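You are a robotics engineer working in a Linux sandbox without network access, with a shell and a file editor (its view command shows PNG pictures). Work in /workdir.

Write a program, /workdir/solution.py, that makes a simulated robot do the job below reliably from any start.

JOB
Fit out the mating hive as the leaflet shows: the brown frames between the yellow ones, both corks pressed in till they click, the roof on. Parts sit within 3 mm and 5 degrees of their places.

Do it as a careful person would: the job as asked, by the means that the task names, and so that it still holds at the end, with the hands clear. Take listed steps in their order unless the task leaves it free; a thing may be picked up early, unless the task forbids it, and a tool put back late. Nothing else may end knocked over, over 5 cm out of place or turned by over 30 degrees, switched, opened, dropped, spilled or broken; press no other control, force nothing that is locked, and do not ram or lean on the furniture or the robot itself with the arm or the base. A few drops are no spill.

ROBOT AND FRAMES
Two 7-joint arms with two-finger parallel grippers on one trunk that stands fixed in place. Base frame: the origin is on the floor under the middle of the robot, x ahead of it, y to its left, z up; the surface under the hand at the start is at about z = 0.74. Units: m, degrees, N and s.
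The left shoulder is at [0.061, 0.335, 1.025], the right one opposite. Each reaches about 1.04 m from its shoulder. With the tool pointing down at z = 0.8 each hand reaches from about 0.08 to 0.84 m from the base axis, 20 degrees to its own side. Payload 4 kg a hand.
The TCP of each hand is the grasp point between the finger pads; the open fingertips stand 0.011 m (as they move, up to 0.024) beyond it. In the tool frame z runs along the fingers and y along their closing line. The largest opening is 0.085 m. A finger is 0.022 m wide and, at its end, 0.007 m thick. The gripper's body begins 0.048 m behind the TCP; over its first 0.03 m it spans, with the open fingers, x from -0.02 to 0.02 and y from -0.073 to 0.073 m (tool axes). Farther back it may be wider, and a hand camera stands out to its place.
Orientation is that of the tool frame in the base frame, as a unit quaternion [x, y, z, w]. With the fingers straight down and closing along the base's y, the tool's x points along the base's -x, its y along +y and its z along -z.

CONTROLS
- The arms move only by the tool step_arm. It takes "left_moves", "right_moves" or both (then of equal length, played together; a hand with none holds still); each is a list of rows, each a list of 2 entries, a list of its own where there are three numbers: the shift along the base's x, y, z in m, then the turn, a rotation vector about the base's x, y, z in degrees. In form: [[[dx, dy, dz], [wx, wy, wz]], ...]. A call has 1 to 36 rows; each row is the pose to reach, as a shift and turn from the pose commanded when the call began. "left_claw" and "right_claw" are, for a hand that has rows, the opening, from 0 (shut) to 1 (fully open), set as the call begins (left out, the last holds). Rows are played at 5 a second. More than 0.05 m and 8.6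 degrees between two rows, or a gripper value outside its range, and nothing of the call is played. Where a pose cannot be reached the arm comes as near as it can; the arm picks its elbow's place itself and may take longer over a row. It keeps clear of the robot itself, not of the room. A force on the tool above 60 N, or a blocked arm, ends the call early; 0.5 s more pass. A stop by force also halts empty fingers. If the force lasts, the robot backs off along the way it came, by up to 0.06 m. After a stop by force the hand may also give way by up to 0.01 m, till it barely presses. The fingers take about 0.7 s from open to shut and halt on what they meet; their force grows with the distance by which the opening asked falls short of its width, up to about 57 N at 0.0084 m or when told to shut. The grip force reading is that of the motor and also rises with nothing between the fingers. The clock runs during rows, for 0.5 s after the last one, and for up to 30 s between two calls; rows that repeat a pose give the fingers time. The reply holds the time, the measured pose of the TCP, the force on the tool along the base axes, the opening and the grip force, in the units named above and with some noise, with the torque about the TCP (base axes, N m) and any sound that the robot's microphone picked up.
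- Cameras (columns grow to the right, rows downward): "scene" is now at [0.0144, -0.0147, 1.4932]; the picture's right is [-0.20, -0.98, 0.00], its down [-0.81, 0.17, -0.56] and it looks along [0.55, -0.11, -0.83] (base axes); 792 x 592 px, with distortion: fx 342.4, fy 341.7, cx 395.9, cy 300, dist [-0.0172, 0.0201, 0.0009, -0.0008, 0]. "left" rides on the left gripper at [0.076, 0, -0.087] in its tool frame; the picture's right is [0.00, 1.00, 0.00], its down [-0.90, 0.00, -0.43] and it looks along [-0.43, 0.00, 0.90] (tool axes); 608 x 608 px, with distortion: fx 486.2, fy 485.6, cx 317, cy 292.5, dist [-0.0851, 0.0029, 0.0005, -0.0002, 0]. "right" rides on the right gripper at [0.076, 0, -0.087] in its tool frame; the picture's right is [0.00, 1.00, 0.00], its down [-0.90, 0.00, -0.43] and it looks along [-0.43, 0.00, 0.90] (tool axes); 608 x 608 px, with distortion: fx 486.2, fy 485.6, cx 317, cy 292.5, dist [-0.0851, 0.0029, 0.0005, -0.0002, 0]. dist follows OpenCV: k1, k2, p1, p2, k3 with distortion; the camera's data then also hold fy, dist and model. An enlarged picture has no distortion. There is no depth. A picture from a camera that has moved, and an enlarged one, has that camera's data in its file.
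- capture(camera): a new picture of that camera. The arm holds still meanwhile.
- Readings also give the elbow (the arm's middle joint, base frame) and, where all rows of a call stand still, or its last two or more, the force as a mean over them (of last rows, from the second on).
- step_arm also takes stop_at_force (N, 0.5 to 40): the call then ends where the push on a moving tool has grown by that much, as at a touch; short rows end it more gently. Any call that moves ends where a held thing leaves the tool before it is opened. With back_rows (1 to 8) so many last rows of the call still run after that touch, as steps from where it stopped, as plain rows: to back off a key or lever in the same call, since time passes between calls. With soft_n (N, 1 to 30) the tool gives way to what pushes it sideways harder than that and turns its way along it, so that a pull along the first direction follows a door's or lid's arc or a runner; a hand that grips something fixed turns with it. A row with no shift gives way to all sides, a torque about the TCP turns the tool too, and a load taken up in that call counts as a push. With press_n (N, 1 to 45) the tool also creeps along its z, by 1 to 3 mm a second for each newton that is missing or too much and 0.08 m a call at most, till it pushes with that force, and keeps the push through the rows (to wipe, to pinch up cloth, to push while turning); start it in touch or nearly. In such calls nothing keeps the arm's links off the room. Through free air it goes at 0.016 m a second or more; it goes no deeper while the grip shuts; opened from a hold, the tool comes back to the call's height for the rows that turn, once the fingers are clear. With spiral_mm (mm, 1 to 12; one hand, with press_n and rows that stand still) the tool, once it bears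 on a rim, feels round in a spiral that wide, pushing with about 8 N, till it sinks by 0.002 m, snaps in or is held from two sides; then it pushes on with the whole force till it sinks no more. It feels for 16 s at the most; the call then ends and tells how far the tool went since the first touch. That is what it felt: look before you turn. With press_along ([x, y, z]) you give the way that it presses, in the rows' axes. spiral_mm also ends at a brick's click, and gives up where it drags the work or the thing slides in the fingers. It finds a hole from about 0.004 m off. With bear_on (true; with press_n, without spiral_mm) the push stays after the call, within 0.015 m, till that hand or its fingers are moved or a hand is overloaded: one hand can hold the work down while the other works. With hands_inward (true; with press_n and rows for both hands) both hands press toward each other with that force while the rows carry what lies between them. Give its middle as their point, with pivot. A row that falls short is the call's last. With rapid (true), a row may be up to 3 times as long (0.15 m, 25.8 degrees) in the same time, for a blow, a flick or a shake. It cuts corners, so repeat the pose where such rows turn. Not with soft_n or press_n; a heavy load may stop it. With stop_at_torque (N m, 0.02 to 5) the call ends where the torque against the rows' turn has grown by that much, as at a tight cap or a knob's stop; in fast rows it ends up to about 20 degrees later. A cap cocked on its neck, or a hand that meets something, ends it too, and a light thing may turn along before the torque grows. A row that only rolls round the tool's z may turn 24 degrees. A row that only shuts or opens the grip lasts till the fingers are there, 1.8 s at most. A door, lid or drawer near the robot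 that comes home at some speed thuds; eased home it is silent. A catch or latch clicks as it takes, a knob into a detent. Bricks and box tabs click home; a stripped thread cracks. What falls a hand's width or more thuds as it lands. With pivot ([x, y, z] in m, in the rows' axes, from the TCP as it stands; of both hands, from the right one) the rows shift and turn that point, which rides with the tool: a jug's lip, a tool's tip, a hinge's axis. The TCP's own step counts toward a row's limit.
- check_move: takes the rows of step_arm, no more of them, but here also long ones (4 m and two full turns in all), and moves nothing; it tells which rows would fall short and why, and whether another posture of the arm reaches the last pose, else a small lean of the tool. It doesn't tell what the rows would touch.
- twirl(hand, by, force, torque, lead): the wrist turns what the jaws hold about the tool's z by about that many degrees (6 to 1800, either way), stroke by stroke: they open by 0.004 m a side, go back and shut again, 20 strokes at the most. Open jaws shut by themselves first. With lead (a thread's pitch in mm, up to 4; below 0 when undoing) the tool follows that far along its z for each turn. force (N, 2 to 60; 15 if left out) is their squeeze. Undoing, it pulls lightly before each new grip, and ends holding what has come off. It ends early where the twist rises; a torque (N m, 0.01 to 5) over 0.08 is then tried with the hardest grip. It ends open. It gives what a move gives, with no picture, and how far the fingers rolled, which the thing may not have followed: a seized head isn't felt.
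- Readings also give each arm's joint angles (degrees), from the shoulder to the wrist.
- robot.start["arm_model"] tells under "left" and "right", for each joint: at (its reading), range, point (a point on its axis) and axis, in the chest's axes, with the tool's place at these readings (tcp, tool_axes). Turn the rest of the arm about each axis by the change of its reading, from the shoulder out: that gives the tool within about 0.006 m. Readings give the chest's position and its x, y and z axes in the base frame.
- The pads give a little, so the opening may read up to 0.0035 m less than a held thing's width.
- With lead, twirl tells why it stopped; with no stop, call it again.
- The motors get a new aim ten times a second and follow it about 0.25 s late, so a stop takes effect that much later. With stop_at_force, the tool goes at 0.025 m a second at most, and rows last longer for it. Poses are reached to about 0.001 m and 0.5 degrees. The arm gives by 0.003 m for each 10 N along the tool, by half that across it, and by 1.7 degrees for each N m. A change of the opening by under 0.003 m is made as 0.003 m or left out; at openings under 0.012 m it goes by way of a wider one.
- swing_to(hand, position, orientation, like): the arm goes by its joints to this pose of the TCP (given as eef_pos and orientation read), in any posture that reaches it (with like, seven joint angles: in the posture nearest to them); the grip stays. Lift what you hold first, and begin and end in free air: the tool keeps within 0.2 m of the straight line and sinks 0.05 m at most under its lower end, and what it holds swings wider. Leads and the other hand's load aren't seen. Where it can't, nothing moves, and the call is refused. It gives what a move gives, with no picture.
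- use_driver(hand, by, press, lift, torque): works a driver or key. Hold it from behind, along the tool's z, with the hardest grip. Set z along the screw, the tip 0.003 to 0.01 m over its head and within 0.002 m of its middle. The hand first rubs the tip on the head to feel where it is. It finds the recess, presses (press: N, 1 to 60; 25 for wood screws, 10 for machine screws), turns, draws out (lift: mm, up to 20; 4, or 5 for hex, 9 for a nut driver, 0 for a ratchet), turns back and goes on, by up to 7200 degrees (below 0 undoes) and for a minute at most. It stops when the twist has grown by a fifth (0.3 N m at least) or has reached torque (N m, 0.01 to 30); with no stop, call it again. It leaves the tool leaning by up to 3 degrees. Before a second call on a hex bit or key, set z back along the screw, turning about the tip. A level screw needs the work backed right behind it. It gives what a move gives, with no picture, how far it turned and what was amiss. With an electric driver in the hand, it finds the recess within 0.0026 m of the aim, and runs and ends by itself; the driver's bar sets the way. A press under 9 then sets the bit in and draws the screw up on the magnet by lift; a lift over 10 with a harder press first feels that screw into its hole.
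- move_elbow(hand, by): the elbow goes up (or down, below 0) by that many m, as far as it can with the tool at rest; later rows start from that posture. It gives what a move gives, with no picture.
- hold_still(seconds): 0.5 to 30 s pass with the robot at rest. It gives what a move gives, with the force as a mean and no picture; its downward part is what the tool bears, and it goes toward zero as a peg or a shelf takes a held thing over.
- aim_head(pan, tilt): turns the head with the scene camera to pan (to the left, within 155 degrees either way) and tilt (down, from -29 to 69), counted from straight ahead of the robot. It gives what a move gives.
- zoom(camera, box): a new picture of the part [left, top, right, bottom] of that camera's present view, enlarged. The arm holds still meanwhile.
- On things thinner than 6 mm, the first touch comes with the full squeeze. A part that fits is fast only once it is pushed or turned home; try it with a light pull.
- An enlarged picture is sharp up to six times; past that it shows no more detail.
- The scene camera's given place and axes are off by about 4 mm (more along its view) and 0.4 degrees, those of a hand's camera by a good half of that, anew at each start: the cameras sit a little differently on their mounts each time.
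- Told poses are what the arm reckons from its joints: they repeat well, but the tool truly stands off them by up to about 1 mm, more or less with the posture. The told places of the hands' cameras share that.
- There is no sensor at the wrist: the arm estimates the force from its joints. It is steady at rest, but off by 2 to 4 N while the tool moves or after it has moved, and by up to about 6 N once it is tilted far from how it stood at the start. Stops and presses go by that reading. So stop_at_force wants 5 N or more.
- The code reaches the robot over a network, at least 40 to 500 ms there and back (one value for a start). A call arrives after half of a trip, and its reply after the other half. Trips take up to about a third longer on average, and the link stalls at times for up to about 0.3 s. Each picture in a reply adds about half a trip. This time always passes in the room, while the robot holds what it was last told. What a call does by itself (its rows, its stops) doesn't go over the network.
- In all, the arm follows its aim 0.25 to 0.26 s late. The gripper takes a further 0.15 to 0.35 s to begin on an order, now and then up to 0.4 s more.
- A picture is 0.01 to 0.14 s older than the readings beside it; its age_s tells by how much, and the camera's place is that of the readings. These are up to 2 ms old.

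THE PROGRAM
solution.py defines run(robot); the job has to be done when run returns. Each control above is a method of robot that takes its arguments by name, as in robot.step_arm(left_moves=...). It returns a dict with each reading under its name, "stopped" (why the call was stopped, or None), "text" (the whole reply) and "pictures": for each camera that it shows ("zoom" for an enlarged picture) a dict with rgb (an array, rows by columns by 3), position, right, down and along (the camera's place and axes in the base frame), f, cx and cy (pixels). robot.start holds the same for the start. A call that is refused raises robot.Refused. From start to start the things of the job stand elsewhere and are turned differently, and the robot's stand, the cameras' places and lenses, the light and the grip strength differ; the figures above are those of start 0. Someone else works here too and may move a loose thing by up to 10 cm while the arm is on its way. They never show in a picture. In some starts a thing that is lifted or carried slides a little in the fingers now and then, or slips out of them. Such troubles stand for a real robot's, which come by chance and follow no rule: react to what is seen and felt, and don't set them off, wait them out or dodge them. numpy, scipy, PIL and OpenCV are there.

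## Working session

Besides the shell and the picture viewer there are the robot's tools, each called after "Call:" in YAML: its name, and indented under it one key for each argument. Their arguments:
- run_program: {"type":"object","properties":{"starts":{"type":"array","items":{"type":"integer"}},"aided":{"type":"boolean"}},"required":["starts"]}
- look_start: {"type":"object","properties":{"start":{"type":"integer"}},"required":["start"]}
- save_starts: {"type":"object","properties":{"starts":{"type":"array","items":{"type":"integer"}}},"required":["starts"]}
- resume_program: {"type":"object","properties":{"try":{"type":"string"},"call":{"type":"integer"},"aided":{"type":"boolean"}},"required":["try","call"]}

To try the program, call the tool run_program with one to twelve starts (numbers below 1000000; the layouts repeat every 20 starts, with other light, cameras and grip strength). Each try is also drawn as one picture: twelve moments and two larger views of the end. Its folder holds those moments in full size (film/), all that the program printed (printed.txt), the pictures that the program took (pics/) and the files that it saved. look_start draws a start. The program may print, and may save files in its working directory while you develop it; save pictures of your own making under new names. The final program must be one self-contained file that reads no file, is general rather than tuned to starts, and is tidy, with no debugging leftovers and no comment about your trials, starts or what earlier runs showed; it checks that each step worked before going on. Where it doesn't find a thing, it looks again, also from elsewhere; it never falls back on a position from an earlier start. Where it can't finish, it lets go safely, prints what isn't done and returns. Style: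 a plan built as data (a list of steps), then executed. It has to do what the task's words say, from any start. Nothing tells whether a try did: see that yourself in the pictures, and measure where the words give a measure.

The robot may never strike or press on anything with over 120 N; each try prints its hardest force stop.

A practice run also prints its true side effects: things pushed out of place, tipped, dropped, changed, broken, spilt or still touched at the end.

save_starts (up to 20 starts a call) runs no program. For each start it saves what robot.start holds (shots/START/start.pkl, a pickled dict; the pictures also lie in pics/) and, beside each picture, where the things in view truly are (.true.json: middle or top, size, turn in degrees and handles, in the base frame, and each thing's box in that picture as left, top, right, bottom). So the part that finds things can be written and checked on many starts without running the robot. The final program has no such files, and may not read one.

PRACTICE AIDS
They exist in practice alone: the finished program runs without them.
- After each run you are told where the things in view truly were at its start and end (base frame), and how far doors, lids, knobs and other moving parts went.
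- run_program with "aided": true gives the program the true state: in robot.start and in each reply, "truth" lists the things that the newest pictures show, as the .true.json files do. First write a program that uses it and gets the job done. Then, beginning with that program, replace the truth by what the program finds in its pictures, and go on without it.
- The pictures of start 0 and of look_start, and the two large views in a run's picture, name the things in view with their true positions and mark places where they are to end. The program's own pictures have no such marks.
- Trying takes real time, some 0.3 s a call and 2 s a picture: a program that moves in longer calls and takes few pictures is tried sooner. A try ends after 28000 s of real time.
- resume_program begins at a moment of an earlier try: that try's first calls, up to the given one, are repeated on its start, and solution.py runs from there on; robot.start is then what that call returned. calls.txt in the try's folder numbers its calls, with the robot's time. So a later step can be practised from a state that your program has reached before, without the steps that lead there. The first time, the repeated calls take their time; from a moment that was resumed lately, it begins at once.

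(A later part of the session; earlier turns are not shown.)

```bash
cd /workdir && cat src/58_bench.py
```

```text
# ---------------------------------------------------------------------------------------------
# Keeping track of the table
# ---------------------------------------------------------------------------------------------

COARSE, FINE = (4.0, 2.0, 1.0, 0.5, 0.3), (1.5, 0.8, 0.4, 0.3)
WHOLE_TABLE = ((0.17, -0.68), (1.0, 0.7))
SURVEY = [((x, y, TABLE + 0.05), radius) for x, radius in ((0.33, 0.22), (0.72, 0.25)) for y in (0.44, 0, -0.44)]
TOUR = [(x, y, TABLE) for x in (0.69, 0.4) for y in (0.0, 0.38, -0.38)]
SCENE_NUDGE, HAND_NUDGE = (1.0, 1.0, 1.5, 0.05, 0.05, 0.05), (0.4, 0.4, 0.4, 0.04, 0.04, 0.04)
SCENE_MOUNT, HAND_MOUNT = (4, 4, 7, 0.4, 0.4, 0.4), (3, 3, 4, 0.3, 0.3, 0.3)


def around(point, reach):
    return np.array(point[:2]) - reach, np.array(point[:2]) + reach


class Bench:
    """The things on the table, and the ways of seeing where they are."""

    def __init__(self, rig, things):
        self.rig, self.things = rig, things
        self.area = None

    def others(self, *but, even_lost=False):
        """The things whose places are known, without the given ones and what those bear."""
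        return [thing for thing in self.things if thing.known and not set(but) & set(thing.stack)
                and (even_lost or not any(bearer.lost for bearer in thing.stack))]

    def laden(self, thing):
        """The shape of a thing together with all that it bears."""
        def solids(bearer, T):
            return [solid for part in self.things if part.carrier is bearer and not part.lost
                    for solid in [s.unpainted_at(T @ part.offset) for s in part.shape.solids] + solids(part, T @ part.offset)]

        load = solids(thing, np.eye(4))
        return Shape(thing.shape.solids + load) if load else thing.shape

    def travel(self, hand, goal):
        """Take a hand and its load to a pose in free air, over everything else."""
        if np.any(np.array(apart(hand.aim, goal)) > (2 * MM, 1)):
            load = [thing for thing in self.things if thing.carrier is hand]
            obstacles = placed(self.others(*load, even_lost=True))
            hand.move(*way(hand, goal, [(thing.shape, thing.offset) for thing in load], obstacles))

    def park(self, *but):
        """Get the hands out of the way, except the given ones."""
        for hand in self.rig.hands:
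            if hand not in but and apart(hand.pose, hand.home)[0] > 0.02:
                self.travel(hand, hand.home)
                if hand.grip is None:
                    hand.swing_home()

    def overlook(self, point, distance, hand=None, side=0):
        """A picture of a point from above, by the given hand or else by the nearest empty one."""
        def vantage(tilt, turned):
            T = pointing_down(heading(point - hand.shoulder) + turned, tilt)
            return pose(point - apply(T @ CAMERA_IN_TOOL, (0, 0, distance))) @ T

        point = np.array(point)
        hand = hand or min(self.rig.hands, key=lambda h: (h.grip is not None, np.linalg.norm(point - h.shoulder)))
        stances = [(abs(tilt - 12) / 40 + abs(less) / 60, vantage(tilt, side * (1 - less / 90)))
                   for tilt in range(-4, 50, 8) for less in (0, 30, 60)]
        self.park(hand)
        self.travel(hand, min(stances, key=lambda stance: stance[0] + hand.strain(stance[1]))[1])
        if hand.grip is None and hand.gap < FULL_GAP - 5 * MM:
            hand.set_gap(FULL_GAP)
        return self.rig.capture(hand.name)

    def survey(self):
        self.park()
        return [self.rig.zoom(point, radius) for point, radius in SURVEY]

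    def measure(self, things, views, tolerances=FINE, more=()):
        """Fit things to views.  Gives the evidence for each."""
        for view in views:
            view.nudge = np.eye(4)
        unknowns = [thing.unknown() for thing in things] + list(more)
        unknowns += [Unknown(view, "nudge", SCENE_NUDGE if view.camera == "scene" else HAND_NUDGE) for view in views]
        rest = [thing for thing in self.others() if thing not in things]
        matches = fit(things, views, unknowns, rest, tolerances)
        return [evidence(thing, views, [t for t in rest + things if t is not thing], [m for m in matches if m.thing is thing])
                for thing in things]

    def best_fit(self, things, views, guesses):
        """Fit things from each guess (the first thing's pose, tolerances) until one is beyond doubt; keep the best."""
        start, results = [thing.offset for thing in things], []
        for T, tolerances in guesses:
            for thing, offset in zip(things, start):
                thing.offset = offset
            things[0].pose = T
            results.append((self.measure(things, views, tolerances), [thing.pose for thing in things]))
            if min(results[-1][0]) > BEYOND_DOUBT:
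                break
        scores, poses = max(results, key=lambda result: sum(result[0]))
        scores = [score + BENEFIT_OF_DOUBT * isinstance(thing.carrier, Thing) for thing, score in zip(things, scores)]
        for thing, T, offset, score in zip(things, poses, start, scores):
            thing.offset = offset
            if score > CONVINCING:
                thing.pose = T
        return scores

    def search(self, thing, views, patch):
        return Search(thing, self.laden(thing), views, self.others(thing), patch)

    def accept(self, thing, sighting, better_than=CONVINCING):
        """Take a thing to be where it was sighted, if the evidence is good enough.  Tells whether it is."""
        if sighting.score > better_than:
            thing.carrier, thing.offset, thing.lie, thing.lost = None, sighting.pose, sighting.lie, False
        return sighting.score > better_than

    def confirm(self, thing, views):
        """Measure a thing, and what it rests in, in fresh views; if it has been moved, search round about."""
        things = thing.stack[::-1]
        base = things[0]
        scores = self.best_fit(things, views, [(base.pose, FINE), (base.pose, COARSE)])
        if scores[0] < BEYOND_DOUBT and base.flat:
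            sighting = self.search(base, views[:1], around(base.middle, 0.13)).on_table([base.lie])
            if self.accept(base, sighting, max(CONVINCING, scores[0] + 0.08)):
                scores = self.best_fit(things, views, [(base.pose, FINE)])
        if scores[-1] < CONVINCING:
            doubtful = next(t for t, score in zip(things, scores) if score < CONVINCING)
            doubtful.lost = True
            raise Trouble(f"the {doubtful.name} is not where it was")

    def sight(self, thing, views, fresh, patch, hints=()):
        """The best sighting of a thing in a patch: where it has been or belongs, on the table, or leaning anywhere."""
        def sightings():
            yield max(search.at([base.pose @ offset for base, offset in thing.haunts], likely=True), search.at(hints),
                      *(search.on_table(thing.kind.lies if thing.seat else [thing.lie], [view]) for view in fresh))
            if thing.seat:
                yield from (search.anyhow(view) for view in fresh)

        search, best = self.search(thing, views, patch), Sighting()
        for sighting in sightings():
            best = max(best, sighting)
            if best.score > BEYOND_DOUBT:
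                break
        return best

    def look_for(self, thing, point):
        """Look for a thing round a point, and then closely at what may be it.  Tells whether it is found."""
        point = np.array([*point[:2], TABLE + 0.04])
        self.park()
        views = [self.rig.zoom(point, 0.25), self.overlook(point, 0.46)]
        sighting = self.sight(thing, views, views, around(point, 0.2))
        if sighting.score < FAINT:
            return False
        middle = apply(sighting.pose, thing.shape.middle)
        views.append(self.overlook(middle, 0.26 + thing.shape.radius / 2, side=70))
        return self.accept(thing, self.sight(thing, views, views[-1:], around(middle, 0.04), [sighting.pose]))

    def recover(self, thing):
        """Find a thing that has fallen, been moved or is hidden: round its last place first, then everywhere."""
        def points():
            if thing.known:
                yield thing.middle
            lies = thing.kind.lies if thing.known and thing.seat else thing.kind.lies[:1]
            sighting = self.search(thing, self.survey(), WHOLE_TABLE).on_table(lies)
            if sighting.score > FAINT:
                yield sighting.pose[:3, 3]
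            yield from (other.middle for other in self.others(thing) if other.kind in (HIVE, HOLDER))
            yield from TOUR

        if not any(self.look_for(thing, point) for point in points()):
            raise Trouble(f"the {thing.name} is nowhere to be seen")

    def locate(self, things, views):
        """Find things as they are laid out: with the scene camera, or else with the hands' cameras."""
        def missing():
            return [thing for thing in things if thing.lost or not thing.known]

        for thing in missing():
            self.accept(thing, self.search(thing, views, WHOLE_TABLE).on_table(thing.kind.lies[:1]))
        for point in TOUR:
            if missing():
                view = self.overlook(point, 0.46)
                for thing in missing():
                    self.accept(thing, self.search(thing, [view], around(point, 0.28)).on_table(thing.kind.lies[:1]))

    def calibrate(self, hand, hive):
        """Learn how a hand's camera truly sits, from three sides of the hive."""
        views = [self.overlook(hive.middle, 0.34, hand, side) for side in (-75, 0, 75)]
        learn_cast(views, self.others())
        mount, results = views[0].mount, []
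        for start in (hive.pose, hive.pose @ turn("z", 180)):
            hive.pose, mount.error = start, np.eye(4)
            self.measure([hive], views, (8.0, 6.0) + COARSE, [Unknown(mount, "error", HAND_MOUNT)])
            results.append((min(self.measure([hive], [view], FINE[-1:])[0] for view in views), hive.pose, mount.error))
        score, hive.pose, mount.error = max(results, key=lambda result: result[0])
        if score < CONVINCING:
            hive.lost, mount.error = True, np.eye(4)
            raise Trouble("the hive is not where it was")

    def calibrate_scene(self, hive):
        """Learn how the scene camera truly sits, now that the hands have measured the hive."""
        self.park()
        view = self.rig.zoom(hive.middle, 0.15)
        view.mount.error = np.eye(4)
        matches = fit([hive], [view], [Unknown(view.mount, "error", SCENE_MOUNT)], self.others(hive), (8.0, 6.0) + COARSE)
        if evidence(hive, [view], self.others(hive), matches) < CONVINCING or apart(np.eye(4), view.mount.error)[1] > 1.5:
            hive.lost, view.mount.error = True, np.eye(4)
            raise Trouble("the hive is not where it was")

    def tell_apart(self, frames, views):
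        """Give the frames, brown ones first, the places in the holder at which their labels are least yellow."""
        def blueness(offset):
            label = apply(frames[0].carrier.pose @ offset, [(0, y * MM, 102 * MM) for y in range(-15, 16, 5)])
            view = min(views, key=lambda v: np.abs(v.project(label[3]) / v.size - 0.5).max())
            return np.median(view.tint(view.colours(view.project(label)[None]))[0, :, 1])

        for frame, offset in zip(frames, sorted((frame.offset for frame in frames), key=blueness, reverse=True)):
            frame.offset = offset
```

```bash
cd /workdir && cat src/60_handling.py src/70_plan.py
```

```text
# ---------------------------------------------------------------------------------------------
# Taking, passing on and fitting parts
# ---------------------------------------------------------------------------------------------

SIDESTEPS = ((0, 0), (0, 0), (0.8, 0), (-0.8, 0), (0, 1), (0, -1))
SLIDES = [shift(x * MM, 0, z * MM) @ turn("y", angle) for x, z, angle in
          ((0, 0, 0), (0, 5, 0), (0, 0, 7), (0, 0, -7), (5, 0, 0), (-5, 0, 0), (0, 5, 14), (0, 5, -14))]


@dataclass(eq=False)
class Seat:
    """Where a part belongs, in or on a base, and the points above it (mm) at which it is lined up.

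    The part may have to be pressed till it clicks, and it may cover another one, which then has to sit right.
    """
    base: Thing
    offset: np.ndarray
    way_in: tuple
    awaits_click: bool = False
    covers: Thing = None

    @property
    def pose(self):
        return self.offset if self.base is None else self.base.pose @ self.offset

    def miss(self, part):
        """How far a part is from this seat: the distance of its middle, and the angle."""
        angle = min(apart(self.pose @ alike, part.pose)[1] for alike in part.kind.turns)
        if not part.kind.symmetry:
            angle = np.degrees(np.arccos(min(1.0, self.pose[:3, 2] @ part.pose[:3, 2])))
        return np.linalg.norm(apply(self.pose, part.shape.middle) - part.middle), angle

    def is_close_to(self, part):
        distance, angle = self.miss(part)
        return distance < 6 * MM and angle < 8

    def is_filled_by(self, part):
        if part.kind is CORK:
            return self.is_close_to(part) and not self.awaits_click
        distance, angle = self.miss(part)
        return distance < 2.6 * MM and angle < 4


class Fitter:
    """Moves one part at a time from wherever it is to its seat."""

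    def __init__(self, rig, bench):
        self.rig, self.bench = rig, bench
        self.astray = {}

    def advance(self, part):
        """Make the next move that brings a part nearer to being fitted."""
        seat = part.seat
        astray = [thing for thing, made_room_for in self.astray.items() if made_room_for.fitted]
        needed = [thing for bearer in astray + [seat.base, part] for thing in bearer.stack[::-1]]
        lost = [thing for thing in needed if thing.lost or thing.offset is None]
        busy = [hand for hand in self.rig.hands if hand.grip and hand.grip.part is not part]
        if busy:
            self.set_aside(busy[0])
        elif lost:
            self.bench.recover(lost[0])
        elif astray and not part.held and (way_back := self.way_back(astray[0])):
            self.slide(*way_back, self.astray[astray[0]])
        elif part.carrier is None and seat.is_close_to(part):
            part.pass_to(seat.base)
            self.bench.confirm(part, [self.bench.overlook(part.middle, 0.33), self.rig.zoom(part.middle, 0.15)])
        elif seat.awaits_click and not part.held and seat.is_close_to(part):
            self.press(part)
        else:
            self.carry_on(part)

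    def carry_on(self, part):
        bench, hands = self.bench, self.rig.hands
        best = route(part, hands, placed(bench.others(part)), bench.area)
        if best.then is None and part.held:
            return self.set_aside(part.carrier)
        if best.cost > 12 and not part.held:
            farthest = LEEWAY if part.kind in (BOARD, CORK, ROOF) else 0.11
            better = make_room(part, hands, bench.others(part), bench.laden, bench.area, farthest)
            if better.cost < best.cost - 2:
                return self.slide(better.first, better.then, part)
        if best.then is None:
            part.lost = True
            raise Trouble("no hand can bring it to its place")
        try:
            if not part.held:
                self.take(best.first)
            elif best.then.hand is not part.carrier:
                self.hand_over(part, best.then.hand, best.then.grasp)
            elif best.then.snug:
                self.put(best.then, part.seat)
            else:
                self.put(best.then, Seat(None, best.then.place, ((0, 0, best.then.rise / MM), (0, 0, 15))))
        except Trouble:
            (best.then if part.held else best.first).grasp.cost += 0.6
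            raise

    def way_back(self, thing):
        """The option and the shift for sliding a thing back, as far as there is room, to where it stood."""
        obstacles = placed(self.bench.others(thing))
        for short in (0.0, 0.015, 0.03):
            S = pose(short * unit(thing.slid) - thing.slid)
            if clearance([(self.bench.laden(thing), S @ thing.pose)], obstacles, fine=False) > 4 * MM:
                if option := slider(thing, S, self.rig.hands, obstacles):
                    return option, S

    def slide(self, option, S, for_part):
        """Take hold of a thing and draw it over the table by a shift."""
        hand, thing = option.hand, option.part
        self.close_on(option)
        try:
            hand.feel(S @ hand.aim, force=25)
        finally:
            thing.pass_to(None)
            thing.slid = thing.slid + (thing.pose - option.place)[:3, 3]
            self.astray.pop(thing, None)
            if thing.seat is None and np.linalg.norm(thing.slid) > LEEWAY:
                self.astray[thing] = for_part
            self.let_go(option)
        self.inspect(thing, hand)

    def back_off(self):
        """After trouble: note what has slipped, and lift the hands clear."""
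        for hand in self.rig.hands:
            if hand.grip and not hand.holding:
                self.forget(hand)
            load = placed([hand.grip.part]) if hand.grip else []
            lift = CARRYING_HEIGHT - lowest(gripper(hand.pose, hand.gap / MM) + load)
            if lift > 0:
                hand.follow(hand.line(hand.aim, raised(hand.aim, lift), 0.015))

    def forget(self, hand):
        """Note that a part has left a hand and will have to be looked for."""
        part, hand.grip = hand.grip.part, None
        part.pass_to(None)
        part.lost = True

    def set_aside(self, hand):
        """Lay a part down gently on a free spot of the table, as it hangs in the hand."""
        part = hand.grip.part
        attitude = lying(part.shape, -part.pose[2, :3])
        attitude = pose(rotation=part.pose[:3, :3] @ attitude[:3, :3].T) @ attitude
        obstacles = placed(self.bench.others(part))
        for yaw in (0, 45, -45, 90, -90):
            for spot in free_spots(part, turn("z", yaw) @ attitude, obstacles, self.bench.area):
                tool = spot @ inverse(part.offset)
                if hand.strain(tool) < np.inf and clearance(gripper(tool, FULL_GAP / MM), obstacles) > 10 * MM:
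                    self.bench.park(hand)
                    self.bench.travel(hand, raised(tool, 0.04))
                    hand.feel(raised(tool, -10 * MM))
                    option = hand.grip
                    self.forget(hand)
                    return self.let_go(option)
        raise Trouble(f"there is no room to lay the {part.name} down")

    def take(self, option):
        part = option.part
        rise, haunt = 0.04 if part.flat else option.rise, (part.carrier, part.offset)
        self.close_on(option)
        if haunt[0]:
            part.haunts.append(haunt)
        option.hand.lift(rise)
        self.require_hold(option.hand)

    def close_on(self, option):
        """Bring a hand to a thing, looking on the way, and shut the fingers on it."""
        hand, part = option.hand, option.part
        self.bench.park(hand)
        hand.set_gap(option.opening * MM)
        self.bench.travel(hand, raised(option.hover, option.rise - 0.025))
        planned = option.place
        for near in (False, True):
            if near and hand.feel(option.hover):
                raise Trouble("the hand met something on its way down")
            self.bench.confirm(part, [self.rig.capture(hand.name)])
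            if np.any(np.array(apart(planned, part.pose)) > (12 * MM, 8)):
                raise Trouble("it lies elsewhere than was thought")
            option.place = part.pose
        try:
            if hand.feel(option.hover @ shift(z=1 * MM), option.tool) and apart(hand.pose, option.tool)[0] > 2 * MM:
                raise Trouble("the fingers met something on their way down")
            self.pinch(option)
        except Trouble:
            hand.move(option.hover, step=0.01)
            raise

    def let_go(self, option):
        """Open the fingers a little, draw them out and lift the hand."""
        hand = option.hand
        hand.grip = None
        hand.set_gap(option.opening * MM)
        if not option.snug:
            hand.move(hand.aim @ STANDOFF, step=0.01)
        hand.lift(0.08)

    def pinch(self, option):
        hand, part = option.hand, option.part
        hand.set_gap(0.0)
        if not option.spans(hand.gap):
            hand.set_gap(option.opening * MM)
            raise Trouble("the fingers did not close on it")
        hand.grip, part.carrier, part.offset = option, hand, option.in_hand

    def require_hold(self, hand):
        if not hand.holding:
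            raise Trouble("it slipped out of the fingers")

    def see_held(self, part, views, bases=()):
        """Measure how a part sits in the fingers, along with what it is to go into."""
        self.require_hold(part.carrier)
        pinch = part.carrier.grip.grasp.pinch
        guesses = [(part.pose, FINE)] + [(part.pose @ pinch @ slide @ inverse(pinch), COARSE) for slide in SLIDES]
        if self.bench.best_fit([part], views, guesses)[0] < CONVINCING:
            raise Trouble("it cannot be made out between the fingers")
        if bases:
            self.bench.confirm(bases[0], views[::-1])
            self.bench.best_fit(list(bases[::-1]) + [part], views, [(bases[-1].pose, FINE[1:])])

    def hand_over(self, part, taker, grasp):
        giver = part.carrier
        held = giver.grip.grasp
        meet = meeting_place(giver, held, taker, grasp, part, placed(self.bench.others(part)))
        self.bench.park(giver)
        self.bench.travel(giver, meet @ held.tool)
        self.see_held(part, [self.rig.capture(giver.name), self.rig.zoom(part.middle, 0.1)])
        giver.move(meet @ inverse(part.offset))
        receive = Option(taker, grasp, part, meet, np.eye(4))
        taker.set_gap(receive.opening * MM)
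        self.bench.travel(taker, receive.tool @ shift(z=-0.08))
        try:
            taker.move(receive.tool @ shift(z=-0.03), step=0.02)
            self.see_held(part, [self.rig.capture(hand.name) for hand in (giver, taker)])
            receive.place = part.pose
            if taker.feel(receive.tool @ shift(z=-0.029), receive.tool):
                raise Trouble("the hands met")
            self.require_hold(giver)
            self.pinch(receive)
        except Trouble:
            taker.move(taker.aim @ shift(z=-0.08), step=0.02)
            raise
        giver.grip = None
        giver.set_gap((held.hold.width + held.hold.play) * MM)
        giver.move(giver.aim @ shift(z=-0.07), step=0.015)
        self.bench.park(taker)
        self.require_hold(taker)

    def put(self, option, seat):
        hand, part = option.hand, option.part

        def tool(point):
            return seat.pose @ pose(np.array(point) * MM) @ option.alike @ inverse(part.offset)

        def line_up(point):
            below = seat.covers if seat.covers and point == seat.way_in[0] else seat.base
            bases = below.stack if below else []
            for _ in range(3):
                views = [self.rig.capture(hand.name), self.rig.zoom((part.middle + seat.pose[:3, 3]) / 2, 0.15)]
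                self.see_held(part, views, bases)
                distance, angle = apart(hand.pose @ part.offset, tool(point) @ part.offset)
                if apart(planned, seat.pose)[0] > 15 * MM or not all(base.fitted for base in bases[:-1]):
                    raise Trouble(f"the {bases[0].name} has shifted")
                if distance < 3 * MM and angle < 2:
                    return
                hand.move(tool(point), step=0.01)

        planned = seat.pose
        self.bench.park(hand)
        self.bench.travel(hand, tool(seat.way_in[0]))
        bottom = option.drop / MM - 0.5
        for point, following in zip(seat.way_in, seat.way_in[1:] + ((0, 0, bottom),)):
            for sidestep in SIDESTEPS:
                line_up(point)
                start, goal = (tool(np.add(p, (*sidestep, 0))) for p in (point, following))
                if not hand.feel(start, start, goal) or (hand.pose - goal)[2, 3] < (7 if seat.awaits_click else 2) * MM:
                    break
                self.require_hold(hand)
                hand.lift((start - hand.aim)[2, 3])
            else:
                raise Trouble("it does not go in")
        self.require_hold(hand)
        part.carrier = seat.base
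        part.pose, part.lie = seat.pose @ option.alike, np.eye(4)
        self.let_go(option)
        self.inspect(part, hand)

    def press(self, part):
        """Push a part down with shut fingertips, harder and harder, until it clicks."""
        def touch(hand, side, tilt):
            top = apply(part.pose, (0, 0, part.shape.high[2]))
            return pose(top) @ pointing_down(heading(top - hand.shoulder) + side, tilt) @ shift(z=-fingertip(0.0))

        def cost(stance):
            T = touch(*stance)
            return stance[0].strain(T) + abs(stance[2]) / 10 + np.hypot(*np.divide(apart(stance[0].aim, T), (0.3, 90)))

        stance = min(itertools.product(self.rig.hands, range(-120, 121, 15), (0, 10, -10, 20, -20)), key=cost)
        hand = stance[0]
        self.bench.park(hand)
        self.bench.travel(hand, raised(touch(*stance), 0.07))
        self.inspect(part, hand)
        hand.set_gap(0.0)
        hand.move(raised(touch(*stance), 12 * MM), step=0.02)
        self.rig.sounds = ""
        hand.feel(raised(touch(*stance), -8 * MM))
        for _ in range(12):
            if "snap" in self.rig.sounds or "click" in self.rig.sounds or hand.force > 50:
                break
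            hand.follow([raised(hand.aim, -depth * MM) for depth in (1, 2, 2)])
        clicked = "snap" in self.rig.sounds or "click" in self.rig.sounds
        hand.lift((touch(*stance) - hand.aim)[2, 3] + 0.06)
        hand.set_gap(FULL_GAP)
        self.inspect(part, hand)
        part.seat.awaits_click = not clicked and (part.pose - part.seat.pose)[2, 3] > 1.0 * MM

    def inspect(self, part, hand):
        """Measure a part that has been let go, with the camera of a hand above it and with the scene camera."""
        self.bench.confirm(part, [self.rig.capture(hand.name), self.rig.zoom(part.middle, 0.15)])


# ---------------------------------------------------------------------------------------------
# The plan
# ---------------------------------------------------------------------------------------------

MOVES_PER_STEP = 24


@dataclass(frozen=True)
class Step:
    """Fit a part in a base, at a place in the base's frame, by way of points above that place (all in mm)."""
    part: str
    base: str
    place: tuple
    way_in: tuple
    clicks: bool = False
    covers: str = None


def down(*heights):
    return tuple((0, 0, height) for height in heights)


PLAN = [
    Step("entrance gate", "hive", (-30, -72.3, 12), ((0, -8, 125), (0, 0, 43))),
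    Step("queen grid", "hive", (47, 0, 12), down(130, 106)),
    Step("feeder", "hive", (78.6, 0, 12), down(120)),
    Step("float", "feeder", (0, 0, 3), down(125, 105)),
    Step("first brown frame", "hive", (-48, 0, 20), down(120, 19)),
    Step("second brown frame", "hive", (-12, 0, 20), down(120, 19)),
    Step("first yellow frame", "hive", (-83.5, 0, 20), down(120, 19)),
    Step("second yellow frame", "hive", (23.6, 0, 20), down(120, 19)),
    Step("crown board", "hive", (0, 0, 124), down(30, 8)),
    Step("first cork", "crown board", (-79, 0, 0), down(35, 14), clicks=True),
    Step("second cork", "crown board", (79, 0, 0), down(35, 14), clicks=True),
    Step("roof", "hive", (0, 0, 114), down(55, 24), covers="crown board"),
]

KINDS = {
    "leaflet": LEAFLET, "hive": HIVE, "roof": ROOF, "frame holder": HOLDER, "crown board": BOARD, "feeder": FEEDER,
    "float": FLOAT, "entrance gate": GATE, "gate rest": REST, "first cork": CORK, "second cork": CORK, "queen grid": GRID,
    "first brown frame": BROWN_FRAME, "second brown frame": BROWN_FRAME,
    "first yellow frame": YELLOW_FRAME, "second yellow frame": YELLOW_FRAME,
}


def get_bearings(rig, bench, things):
    """Clear the view, learn how the cameras sit and find everything on the table."""
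    hive, holder, grid, leaflet = (things[name] for name in ("hive", "frame holder", "queen grid", "leaflet"))
    frames = [thing for thing in things.values() if thing.kind in (BROWN_FRAME, YELLOW_FRAME)]
    for part, offset in zip(frames + [grid], [shift(x * MM, 0, 20 * MM) for x in HOLDER_NOTCHES] + [GRID_IN_HOLDER]):
        part.carrier, part.offset = holder, offset
    for hand in rig.hands:
        hand.swing_home()
    rig.call("aim_head", pan=0, tilt=54)
    rig.scene = rig.capture("scene")
    learn_cast([rig.scene], [])
    bench.accept(leaflet, bench.search(leaflet, [rig.scene], WHOLE_TABLE).on_table(LEAFLET.lies[:1]))
    bench.locate([hive], bench.survey())
    if not hive.known:
        raise Trouble("the hive is nowhere to be seen")
    for hand in rig.hands:
        bench.calibrate(hand, hive)
    bench.calibrate_scene(hive)
    views = bench.survey()
    bench.locate([thing for thing in things.values() if thing.carrier is None and thing is not leaflet], views)
    if not holder.known:
        raise Trouble("the frame holder is nowhere to be seen")
    bench.tell_apart(frames, views)
    bench.area = ConvexHull([thing.middle[:2] for thing in bench.others(leaflet)]).equations


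def persist(fitter, name, action, attempts):
    """Carry out an action; after trouble, back off and try again.  Tells whether it went through."""
    for _ in range(attempts):
        try:
            action()
            return True
        except Trouble as trouble:
            print(f"{name}: {trouble}")
            with suppress(Trouble):
                fitter.back_off()
    return False


def run(robot):
    rig = Rig(robot)
    things = {name: Thing(name, kind) for name, kind in KINDS.items()}
    bench = Bench(rig, list(things.values()))
    fitter = Fitter(rig, bench)
    for step in PLAN:
        part = things[step.part]
        part.seat = Seat(things[step.base], pose(np.array(step.place) * MM), step.way_in, step.clicks, things.get(step.covers))
        part.haunts.append((part.seat.base, part.seat.offset))

    def open_steps():
        return [step for step in PLAN if not things[step.part].fitted]

    moves = Counter()
    if persist(fitter, "looking round", lambda: get_bearings(rig, bench, things), 3):
        while open_steps() and moves[step := open_steps()[0]] < MOVES_PER_STEP:
            moves[step] += 1
            persist(fitter, step.part, lambda: fitter.advance(things[step.part]), 1)
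    for hand in rig.hands:
        persist(fitter, "letting go", lambda: hand.grip and fitter.set_aside(hand), 3)
    persist(fitter, "clearing the hands", bench.park, 3)
    print("Not done: " + ", ".join(step.part for step in open_steps()) if open_steps() else "The hive is fitted out.")
```

```bash
cd /workdir && cat dev/harness.py dev/drop.py dev/dataset.py dev/lib.py dev/show.py dev/lg.sh
```

```text
# ===== development harness (not part of the final program) =====
import pickle, time, traceback, builtins
LOG = []; FITS = []; PICS = []; TRUTH = {}; STATE = {}
TRUE_NAME = {"hive": "mating hive", "roof": "hive roof", "feeder": "syrup feeder", "float": "feeder float", "first cork": "feed hole cork",
             "second cork": "feed hole cork", "first brown frame": "comb frame", "second brown frame": "comb frame",
             "first yellow frame": "foundation frame", "second yellow frame": "foundation frame"}
def log(*a): LOG.append(" ".join(str(x) for x in a))
def print(*a):
    log("PRINT", *a); builtins.print("[%d]" % STATE.get("calls", 0), " ".join(a).split("stopped in row")[0][:90], "slip" * ("left the tool" in a[0]))
def f1(v, k=1): return "(" + ",".join(("%." + str(k) + "f") % x for x in v) + ")"
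_call = Rig.call
def call(self, control, **kw):
    before = {h.name: h.aim for h in self.hands}
    try: r = _call(self, control, **kw)
    except Trouble as t:
        log("REFUSED", t); raise
    STATE["calls"] = STATE.get("calls", 0) + 1
    if r.get("truth") and r.get("pictures"):
        tr = r["truth"]; tr = tr.get("things", tr) if isinstance(tr, dict) else tr
        TRUTH["now"] = tr
    s = "#%d t%.0f %s" % (STATE["calls"], self.reading["time_s"], control)
    if control == "step_arm":
        h = [h for h in self.hands if h.name + "_moves" in kw][0]; rows = kw[h.name + "_moves"]
        goal = pose(before[h.name][:3, 3] + rows[-1][0], Rotation.from_rotvec(rows[-1][1], degrees=True).as_matrix() @ before[h.name][:3, :3])
        s = s[:-8] + "%s n%d d%s %s at%s err%s %.1fdeg F%s gap%.1f" % (h.name[0].upper(), len(rows), f1(np.array(rows[-1][0]) / MM), " ".join("%s=%s" % (k.split("_")[-1], np.round(v, 2)) for k, v in kw.items() if "moves" not in k),
             f1(h.pose[:3, 3] / MM, 0), f1((h.pose - goal)[:3, 3] / MM), apart(h.pose, goal)[1], f1(h.read("wrist_force"), 0), h.gap / MM)
        if len(rows) > 3 and np.linalg.norm(rows[-1][0]) > 0.1: s += " j" + f1(h.read("joint angles"), 0)
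        if r["stopped"]: s += " STOP " + str(r["stopped"])
        extra = {k: v for k, v in r.items() if not k.startswith(("left", "right", "chest", "head")) and k not in ("time_s", "stopped", "text", "pictures", "truth") and not k.startswith("stopped")}
        if extra: s += " " + str(extra)
        if "press_n" in kw and not STATE.get("told"): STATE["told"] = 1; s += "\n" + r["text"]
    elif control == "hold_still" and kw["seconds"] == 0.5 or control in ("capture", "zoom"): return r
    else: s += " " + str(kw.get("camera", kw.get("hand", "")))
    log(s); return r
Rig.call = call
_view = Rig.view
def view(self, camera, picture):
    v = _view(self, camera, picture); v.index = len(PICS)
    PICS.append(dict(camera=camera, call=STATE["calls"], reading={k: x for k, x in self.reading.items() if k not in ("pictures", "text")}, truth=TRUTH.get("now")))
    return v
Rig.view = view
def off_truth(t):
    c = [x for x in TRUTH.get("now") or [] if x["name"] == TRUE_NAME.get(t.name, t.name)]
    if not c: return ""
    x = min(c, key=lambda x: np.linalg.norm(np.array(x["centre"]) - t.middle))
    return " e" + f1((t.middle - x["centre"]) / MM) + ("/%.1f" % (wrap(2 * (heading(t.pose[:, 0]) - x["yaw"])) / 2) if t.kind.symmetry else "")
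_measure = Bench.measure
def snapshot(bench): return [(t.name, t.pose, getattr(t.carrier, "name", None), t.lie) for t in bench.things if t.known]
def measure(self, things, views, tolerances=FINE, more=()):
    before = [t.pose for t in things]; snap = snapshot(self)
    sc = _measure(self, things, views, tolerances, more)
    FITS.append(dict(names=[t.name for t in things], before=snap, state=snapshot(self), views=[(v.index, v.nudge, v.mount.error, v.mount.cast) for v in views]))
    def one(t, b, s):
        out = "%s %.2f mv%.1f/%.1f%s" % (t.name, s, np.linalg.norm(apply(b, t.shape.middle) - t.middle) / MM, apart(b, t.pose)[1], off_truth(t))
        if t.held:
            g = t.carrier.grip.grasp; six = twist(inverse(g.pinch) @ g.tool @ t.offset @ g.pinch)
            out += " inhand" + f1(np.r_[six[:3] / MM, np.degrees(six[3:])])
        return out
    log("   fit%d tol%g" % (len(FITS) - 1, tolerances[0]), " | ".join(one(*x) for x in zip(things, before, sc)))
    return sc
Bench.measure = measure
SEARCHES = []
_bsearch = Bench.search
def bsearch(self, thing, views, patch):
    s = _bsearch(self, thing, views, patch); s.name = thing.name; s.number = len(FITS)
    FITS.append(dict(names=[thing.name], before=snapshot(self), state=snapshot(self), patch=patch, views=[(v.index, v.nudge, v.mount.error, v.mount.cast) for v in views]))
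    return s
Bench.search = bsearch
def _tell_search(name):
    inner = getattr(Search, name)
    def outer(self, *a, **k):
        t0 = time.process_time(); r = inner(self, *a, **k); where = ""
        if r.pose is not None:
            t = Thing(self.name, self.kind); t.offset = r.pose
            where = f1(t.middle / MM, 0) + " yaw %.0f up" % heading(r.pose[:, 0]) + f1(r.pose[2, :3], 2) + off_truth(t)
            FITS[self.number].setdefault("found", []).append((name, r.score, r.pose))
        log("   search%d" % self.number, name, self.name, "%.2f" % r.score, where, "%.1fs" % (time.process_time() - t0)); return r
    setattr(Search, name, outer)
for _n in ("at", "on_table", "anyhow"): _tell_search(_n)
_advance = Fitter.advance
def advance(self, part):
    log("=====", part.name, "cpu %.0f" % time.process_time()); _advance(self, part)
    if part.known and part.seat.base.known and part.carrier is part.seat.base:
        log("===== done", part.name, part.fitted, "miss %.1f mm %.1f deg" % (part.seat.miss(part)[0] / MM, part.seat.miss(part)[1]))
Fitter.advance = advance
_route = route
def route(*a):
    r = _route(*a); STATE["route"] = r; return r
def _tell(name):
    inner = getattr(Fitter, name)
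    def outer(self, o, *a):
        log("  >", name, o.part.name, o.hand.name, "cost %.1f" % STATE["route"].cost, o.grasp.hold.point, "tilt %.0f strain %.1f crowd %.1f drop %.0f swivel %d" % (np.degrees(np.arccos(-o.tool[2, 2].clip(-1, 1))), o.strain, o.__dict__.get("crowding", -1), o.drop / MM, o.swivel))
        return inner(self, o, *a)
    setattr(Fitter, name, outer)
_tell("take"); _tell("put"); _tell("slide")
def _tell2(name):
    inner = getattr(Fitter, name)
    def outer(self, *a):
        log("  >", name); return inner(self, *a)
    setattr(Fitter, name, outer)
for _n in ("hand_over", "set_aside", "press"): _tell2(_n)
_run = run
def run(robot):
    t0 = time.process_time()
    try: _run(robot)
    except Exception:
        builtins.print('CRASH', traceback.format_exc()[-200:]); log(traceback.format_exc())
    finally:
        log("cpu %.0f s" % (time.process_time() - t0))
        open("log.txt", "w").write("\n".join(LOG) + "\n")
        pickle.dump(dict(fits=FITS, pics=PICS), open("fits.pkl", "wb"))


# ===== dev only: let go of parts on the way, to practise recovery =====
DROP_P = 0.5; DROPPED = set()
_move = Hand.move
def move(self, *goals, step=0.04):
    if "rng" not in STATE: STATE["rng"] = np.random.default_rng(int(time.time() * 1000) % 2 ** 32)
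    rng = STATE["rng"]
    if self.grip and len(goals) == 3 and self.grip.part.name not in DROPPED:
        if rng.random() < DROP_P:
            DROPPED.add(self.grip.part.name)
            stops = [self.aim, *goals]
            poses = [T for a, b in zip(stops, stops[1:]) for T in self.line(a, b, step)]
            k = int(rng.integers(1, max(2, len(poses) - 1)))
            if not self.follow(poses[:k])["stopped"]:
                self.follow(poses[k:k + 3] or [self.aim], **{self.name + "_claw": min(1.0, (self.gap + 0.015) / FULL_GAP)})
                self.set_gap(self.gap); self.follow([self.aim] * 4); self.set_gap(0.0)
            raise Trouble("DEV DROP")
    return _move(self, *goals, step=step)
Hand.move = move


# ===== dev only: record pictures of dropped parts with their true poses =====
SKIPPED = set(); BEFORE = {}; SAMPLES = []
_fitted = Thing.fitted
Thing.fitted = property(lambda t: t.name in SKIPPED or _fitted.fget(t))
def true_candidates(part, x):
    out = []; c = np.cos(np.radians(x.get("tilt", 0)))
    for roll in range(-180, 180, 3):
        for pitch in range(-90, 91, 3):
            R = turn("z", x["yaw"]) @ turn("y", pitch) @ turn("x", roll)
            if abs(np.degrees(np.arccos(R[2, 2].clip(-1, 1))) - x.get("tilt", 0)) < 1.8:
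                T = pose(x["centre"]) @ R @ pose(-part.shape.middle)
                if all(apart(T, U)[1] > 7 for U in out): out.append(T)
    return out
def record(fitter, part):
    b, rig = fitter.bench, fitter.rig
    guess = np.array([*part.middle[:2], TABLE + 0.04]); b.park()
    before, where, old = BEFORE[part.name]
    after = rig.zoom(where, 0.3); tr = list(TRUTH["now"]); scene = rig.zoom(guess, 0.25); tr += TRUTH["now"]
    hand = b.overlook(guess, 0.46); tr += TRUTH["now"]
    rest = [t for t in b.others(part) if t.kind is part.kind]
    c = [x for x in tr if x["name"] == TRUE_NAME.get(part.name, part.name) and all(np.linalg.norm(t.middle - x["centre"]) > 0.008 for t in rest)]
    SKIPPED.add(part.name)
    if not c or c[-1]["centre"][2] < 0.7:
        log("SAMPLE", part.name, "not seen", c); return
    x = c[-1]; close = [b.overlook(np.array(x["centre"]), 0.26 + part.shape.radius / 2, side=s) for s in (70, -50)]
    s = b.search(part, [scene, hand] + close, around(guess, 0.2))
    best = max((s.tried(T, None, (4,)) for T in true_candidates(part, x)), default=Sighting())
    log("SAMPLE", part.name, x, "%.2f" % best.score, f1(guess / MM, 0))
    SAMPLES.append(dict(name=part.name, fit=s.number, before=before.index, after=after.index, old=old, truth=x, pose=best.pose, score=best.score, guess=guess,
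                        haunts=[t.pose @ o for t, o in part.haunts]))
    pickle.dump(SAMPLES, open("samples.pkl", "wb"))
    b.accept(part, best, 0.0)
_advance2 = Fitter.advance
def advance(self, part):
    global DROP_P
    DROP_P = 0.6
    while part.seat.base.name in SKIPPED:
        part.seat.base, part.seat.offset = part.seat.base.seat.base, part.seat.base.seat.offset @ part.seat.offset; part.doomed = True
    if part.seat.covers and part.seat.covers.name in SKIPPED: part.seat.covers = None
    if getattr(part, "doomed", False): DROP_P = 1.0
    if part.name not in BEFORE:
        self.bench.park(); where = (part.middle + part.seat.pose[:3, 3]) / 2
        BEFORE[part.name] = (self.rig.zoom(where, 0.3), where, part.pose)
    part.moves = getattr(part, "moves", 0) + 1
    if part.lost and (part.name in DROPPED or part.moves > 2): return record(self, part)
    if part.moves > 6: SKIPPED.add(part.name); return
    _advance2(self, part)
Fitter.advance = advance
import json, glob, pickle, time, sys, os
from types import SimpleNamespace as NS
for f in sorted(glob.glob('/workdir/src/*.py')): exec(compile(open(f).read(),f,'exec'))
np.set_printoptions(suppress=True,linewidth=160)
exec('def load'+open('/workdir/dev/dims.py').read().split('def load')[1])
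TKINDS={'mating hive':HIVE,'frame holder':HOLDER,'foundation frame':YELLOW_FRAME,'comb frame':BROWN_FRAME,'queen grid':GRID,'syrup feeder':FEEDER,'feeder float':FLOAT,'entrance gate':GATE,'crown board':BOARD,'hive roof':ROOF,'feed hole cork':CORK,'gate rest':REST,'leaflet':LEAFLET}
def true_pose(t):
    k=TKINDS[t['name']]; mid=k.shape.middle.copy()
    if t['name']=='leaflet': mid[1]=0
    return shift(*t['centre'])@turn('z',t['yaw'])@turn('x',t['tilt'] if t['name']=='entrance gate' else 0)@shift(*-mid)
def truth(s):
    T={}
    for c in ['scene','left','right']:
        for t in json.load(open(f'/workdir/shots/{s}/pics/000_{c}.true.json'))['things']:
            if t['name'] in TKINDS: T[(t['name'],tuple(t['centre']))]=t
    out=[]
    for t in T.values():
        o=T_(TKINDS[t['name']].shape,true_pose(t)); o.name=t['name']; out.append(o)
    return out
def start_views(s):
    d=pickle.load(open(f'/workdir/shots/{s}/start.pkl','rb'))
    V={c:View(c,p,Mount()) for c,p in d['pictures'].items()}
    bl=[(sh,pose(d[h+'_eef_pos'],Rotation.from_quat(d[h+'_orientation']).as_matrix())) for h in ('left','right') for sh in gripper_shapes(85)]
    for c,v in V.items(): v.blockers=bl; v.name=f'{s}{c}'
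    return V,d
LEAF={0:(0.879,-0.179,-91),1:(0.837,0.039,-82),3:(0.819,0.001,-85),5:(0.887,0.066,-93),6:(0.836,-0.104,-90),7:(0.833,-0.089,-90),10:(0.929,0.035,-82),13:(0.843,-0.026,-87),14:(0.936,-0.056,-95),16:(0.903,-0.115,-88),17:(0.808,-0.099,-88),19:(0.945,-0.001,-98),9:(0.799,0,-78)}
_truth=truth
def truth(s):
    s%=20; out=_truth(s); names=[t.name for t in out]
    def add(name,c,yaw,tilt=0):
        if name not in names:
            o=T_(TKINDS[name].shape,true_pose(dict(name=name,centre=c,yaw=yaw,tilt=tilt))); o.name=name; out.append(o)
    if s in LEAF: add('leaflet',[*LEAF[s][:2],0.873],LEAF[s][2])
    if s==19: add('entrance gate',[0.757,0.043,0.745],150,67)
    if s==16: add('frame holder',[0.679,0.124,0.802],-90)
    return out
class FakeRobot:
    class Refused(Exception): pass
def survey_views(s):
    recs=pickle.load(open(f'/workdir/survey/{s}/survey.pkl','rb'))
    files=[f[:-4] for f in sorted(glob.glob(f'/workdir/survey/{s}/*.png')) if '/000_' not in f]
    rb=FakeRobot(); rb.start=pickle.load(open(f'/workdir/shots/{s}/start.pkl','rb')); rig=Rig(rb); V=[]
    for r,f in zip(recs,files):
        d=json.load(open(f+'.json')); d['rgb']=cv2.imread(f+'.png')[:,:,::-1]; rig.reading=r['reading']
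        v=rig.view(r['camera'],d); v.name=f'{s} '+f.split('/')[-1]; V.append(v)
    return rig,V
SURVEYED=[0,1,3,5,6,7,10,13,14,16,17,19]
class Run:
    def __init__(s,name):
        s.dir=sorted(glob.glob(f'/workdir/runs/{name}*'))[0]; d=pickle.load(open(s.dir+'/fits.pkl','rb')); s.fits,s.pics=d['fits'],d['pics']
        s.files=sorted([f[:-4] for f in glob.glob(s.dir+'/pics/*.png') if '/000_' not in f],key=lambda f:int(f.split('/')[-1].split('_')[0]))
        rb=FakeRobot(); rb.start=pickle.load(open('/workdir/shots/0/start.pkl','rb')); rb.start['chest position']=s.pics[0]['reading']['chest position']; s.rig=Rig(rb)
    def view(s,i,nudge=None,error=None,cast=None):
        f=s.files[i]; d=json.load(open(f+'.json')); d['rgb']=cv2.imread(f+'.png')[:,:,::-1]; s.rig.reading=s.pics[i]['reading']
        v=s.rig.view(s.pics[i]['camera'],d); v.name='%s #%d'%(f.split('/')[-1],s.pics[i]['call'])
        if nudge is not None: v.nudge=nudge; v.mount.error=error; v.mount.cast=cast
        return v
    def fit(s,n,key='state'):
        F=s.fits[n]; V=[s.view(*x) for x in F['views']]; th={}
        for name,T,c,lie in F[key]:
            th[name]=t=Thing(name,KINDS[name]); t.offset=T; t.lie=lie
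        for name,T,c,lie in F[key]:
            if c in th: th[name].pass_to(th[c])
            elif c:
                h=[h for h in s.rig.hands if h.name==c][0]; th[name].pass_to(h); k=KINDS[name]
                g=min(k.grasps,key=lambda g:(lambda a:a[0]/MM+a[1])(apart(inverse(g.tool),th[name].offset))); h.grip=NS(grasp=g,part=th[name],swivel=0,in_hand=inverse(g.tool))
        return Bench(s.rig,list(th.values())),[th[n] for n in F['names']],V
sys.tracebacklimit=4
# show.py run cols size fit[:view]... -> /tmp/show.png (crop round the fitted things)
exec(open('/workdir/dev/lib.py').read())
R=Run(sys.argv[1]); cols=int(sys.argv[2]); size=int(sys.argv[3]); ims=[]
for a in sys.argv[4:]:
    if a[0]=='p':
        i=min(range(len(R.pics)),key=lambda i:abs(R.pics[i]['call']-int(a[1:]))); v=R.view(i); im=cv2.imread(R.files[i]+'.png'); k=size/max(im.shape[:2]); im=cv2.resize(im,None,fx=k,fy=k,interpolation=cv2.INTER_AREA); cv2.putText(im,v.name,(4,14),0,0.5,(0,255,255),1); ims.append(im); continue
    n,_,k=a.partition(':'); b,things,V=R.fit(int(n))
    for v in ([V[int(k)]] if k else V):
        px=v.project(apply(things[-1].pose,things[-1].shape.corners)); lo=np.clip(px.min(0)-25,0,v.size-40); hi=np.clip(px.max(0)+25,40,v.size); sc=min(4,size/(hi-lo).max())
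        im=overlay(v,things,sc,[t for t in b.things if t not in things]); lo,hi=(lo*sc).astype(int),(hi*sc).astype(int)
        im=im[lo[1]:hi[1],lo[0]:hi[0]].copy(); cv2.putText(im,f'fit{n} '+v.name,(4,14),0,0.5,(0,255,255),1); ims.append(im)
montage(ims,cols,'/tmp/show.png')
#!/bin/bash
# lg.sh RUN FROMCALL LINES [width]: log from a call on
awk -v c="$2" -v n="$3" '/^#/{k=substr($1,2)+0; if(k>=c) f=1} f&&!/swing_to/{print; if(++m>=n) exit}' /workdir/runs/$1/log.txt | sed -e 's/; the commanded pose is now the measured one//; s/the force on the tool changed by as much as was asked/force/; s/stopped in row/row/' | cut -c1-${4:-170}
```

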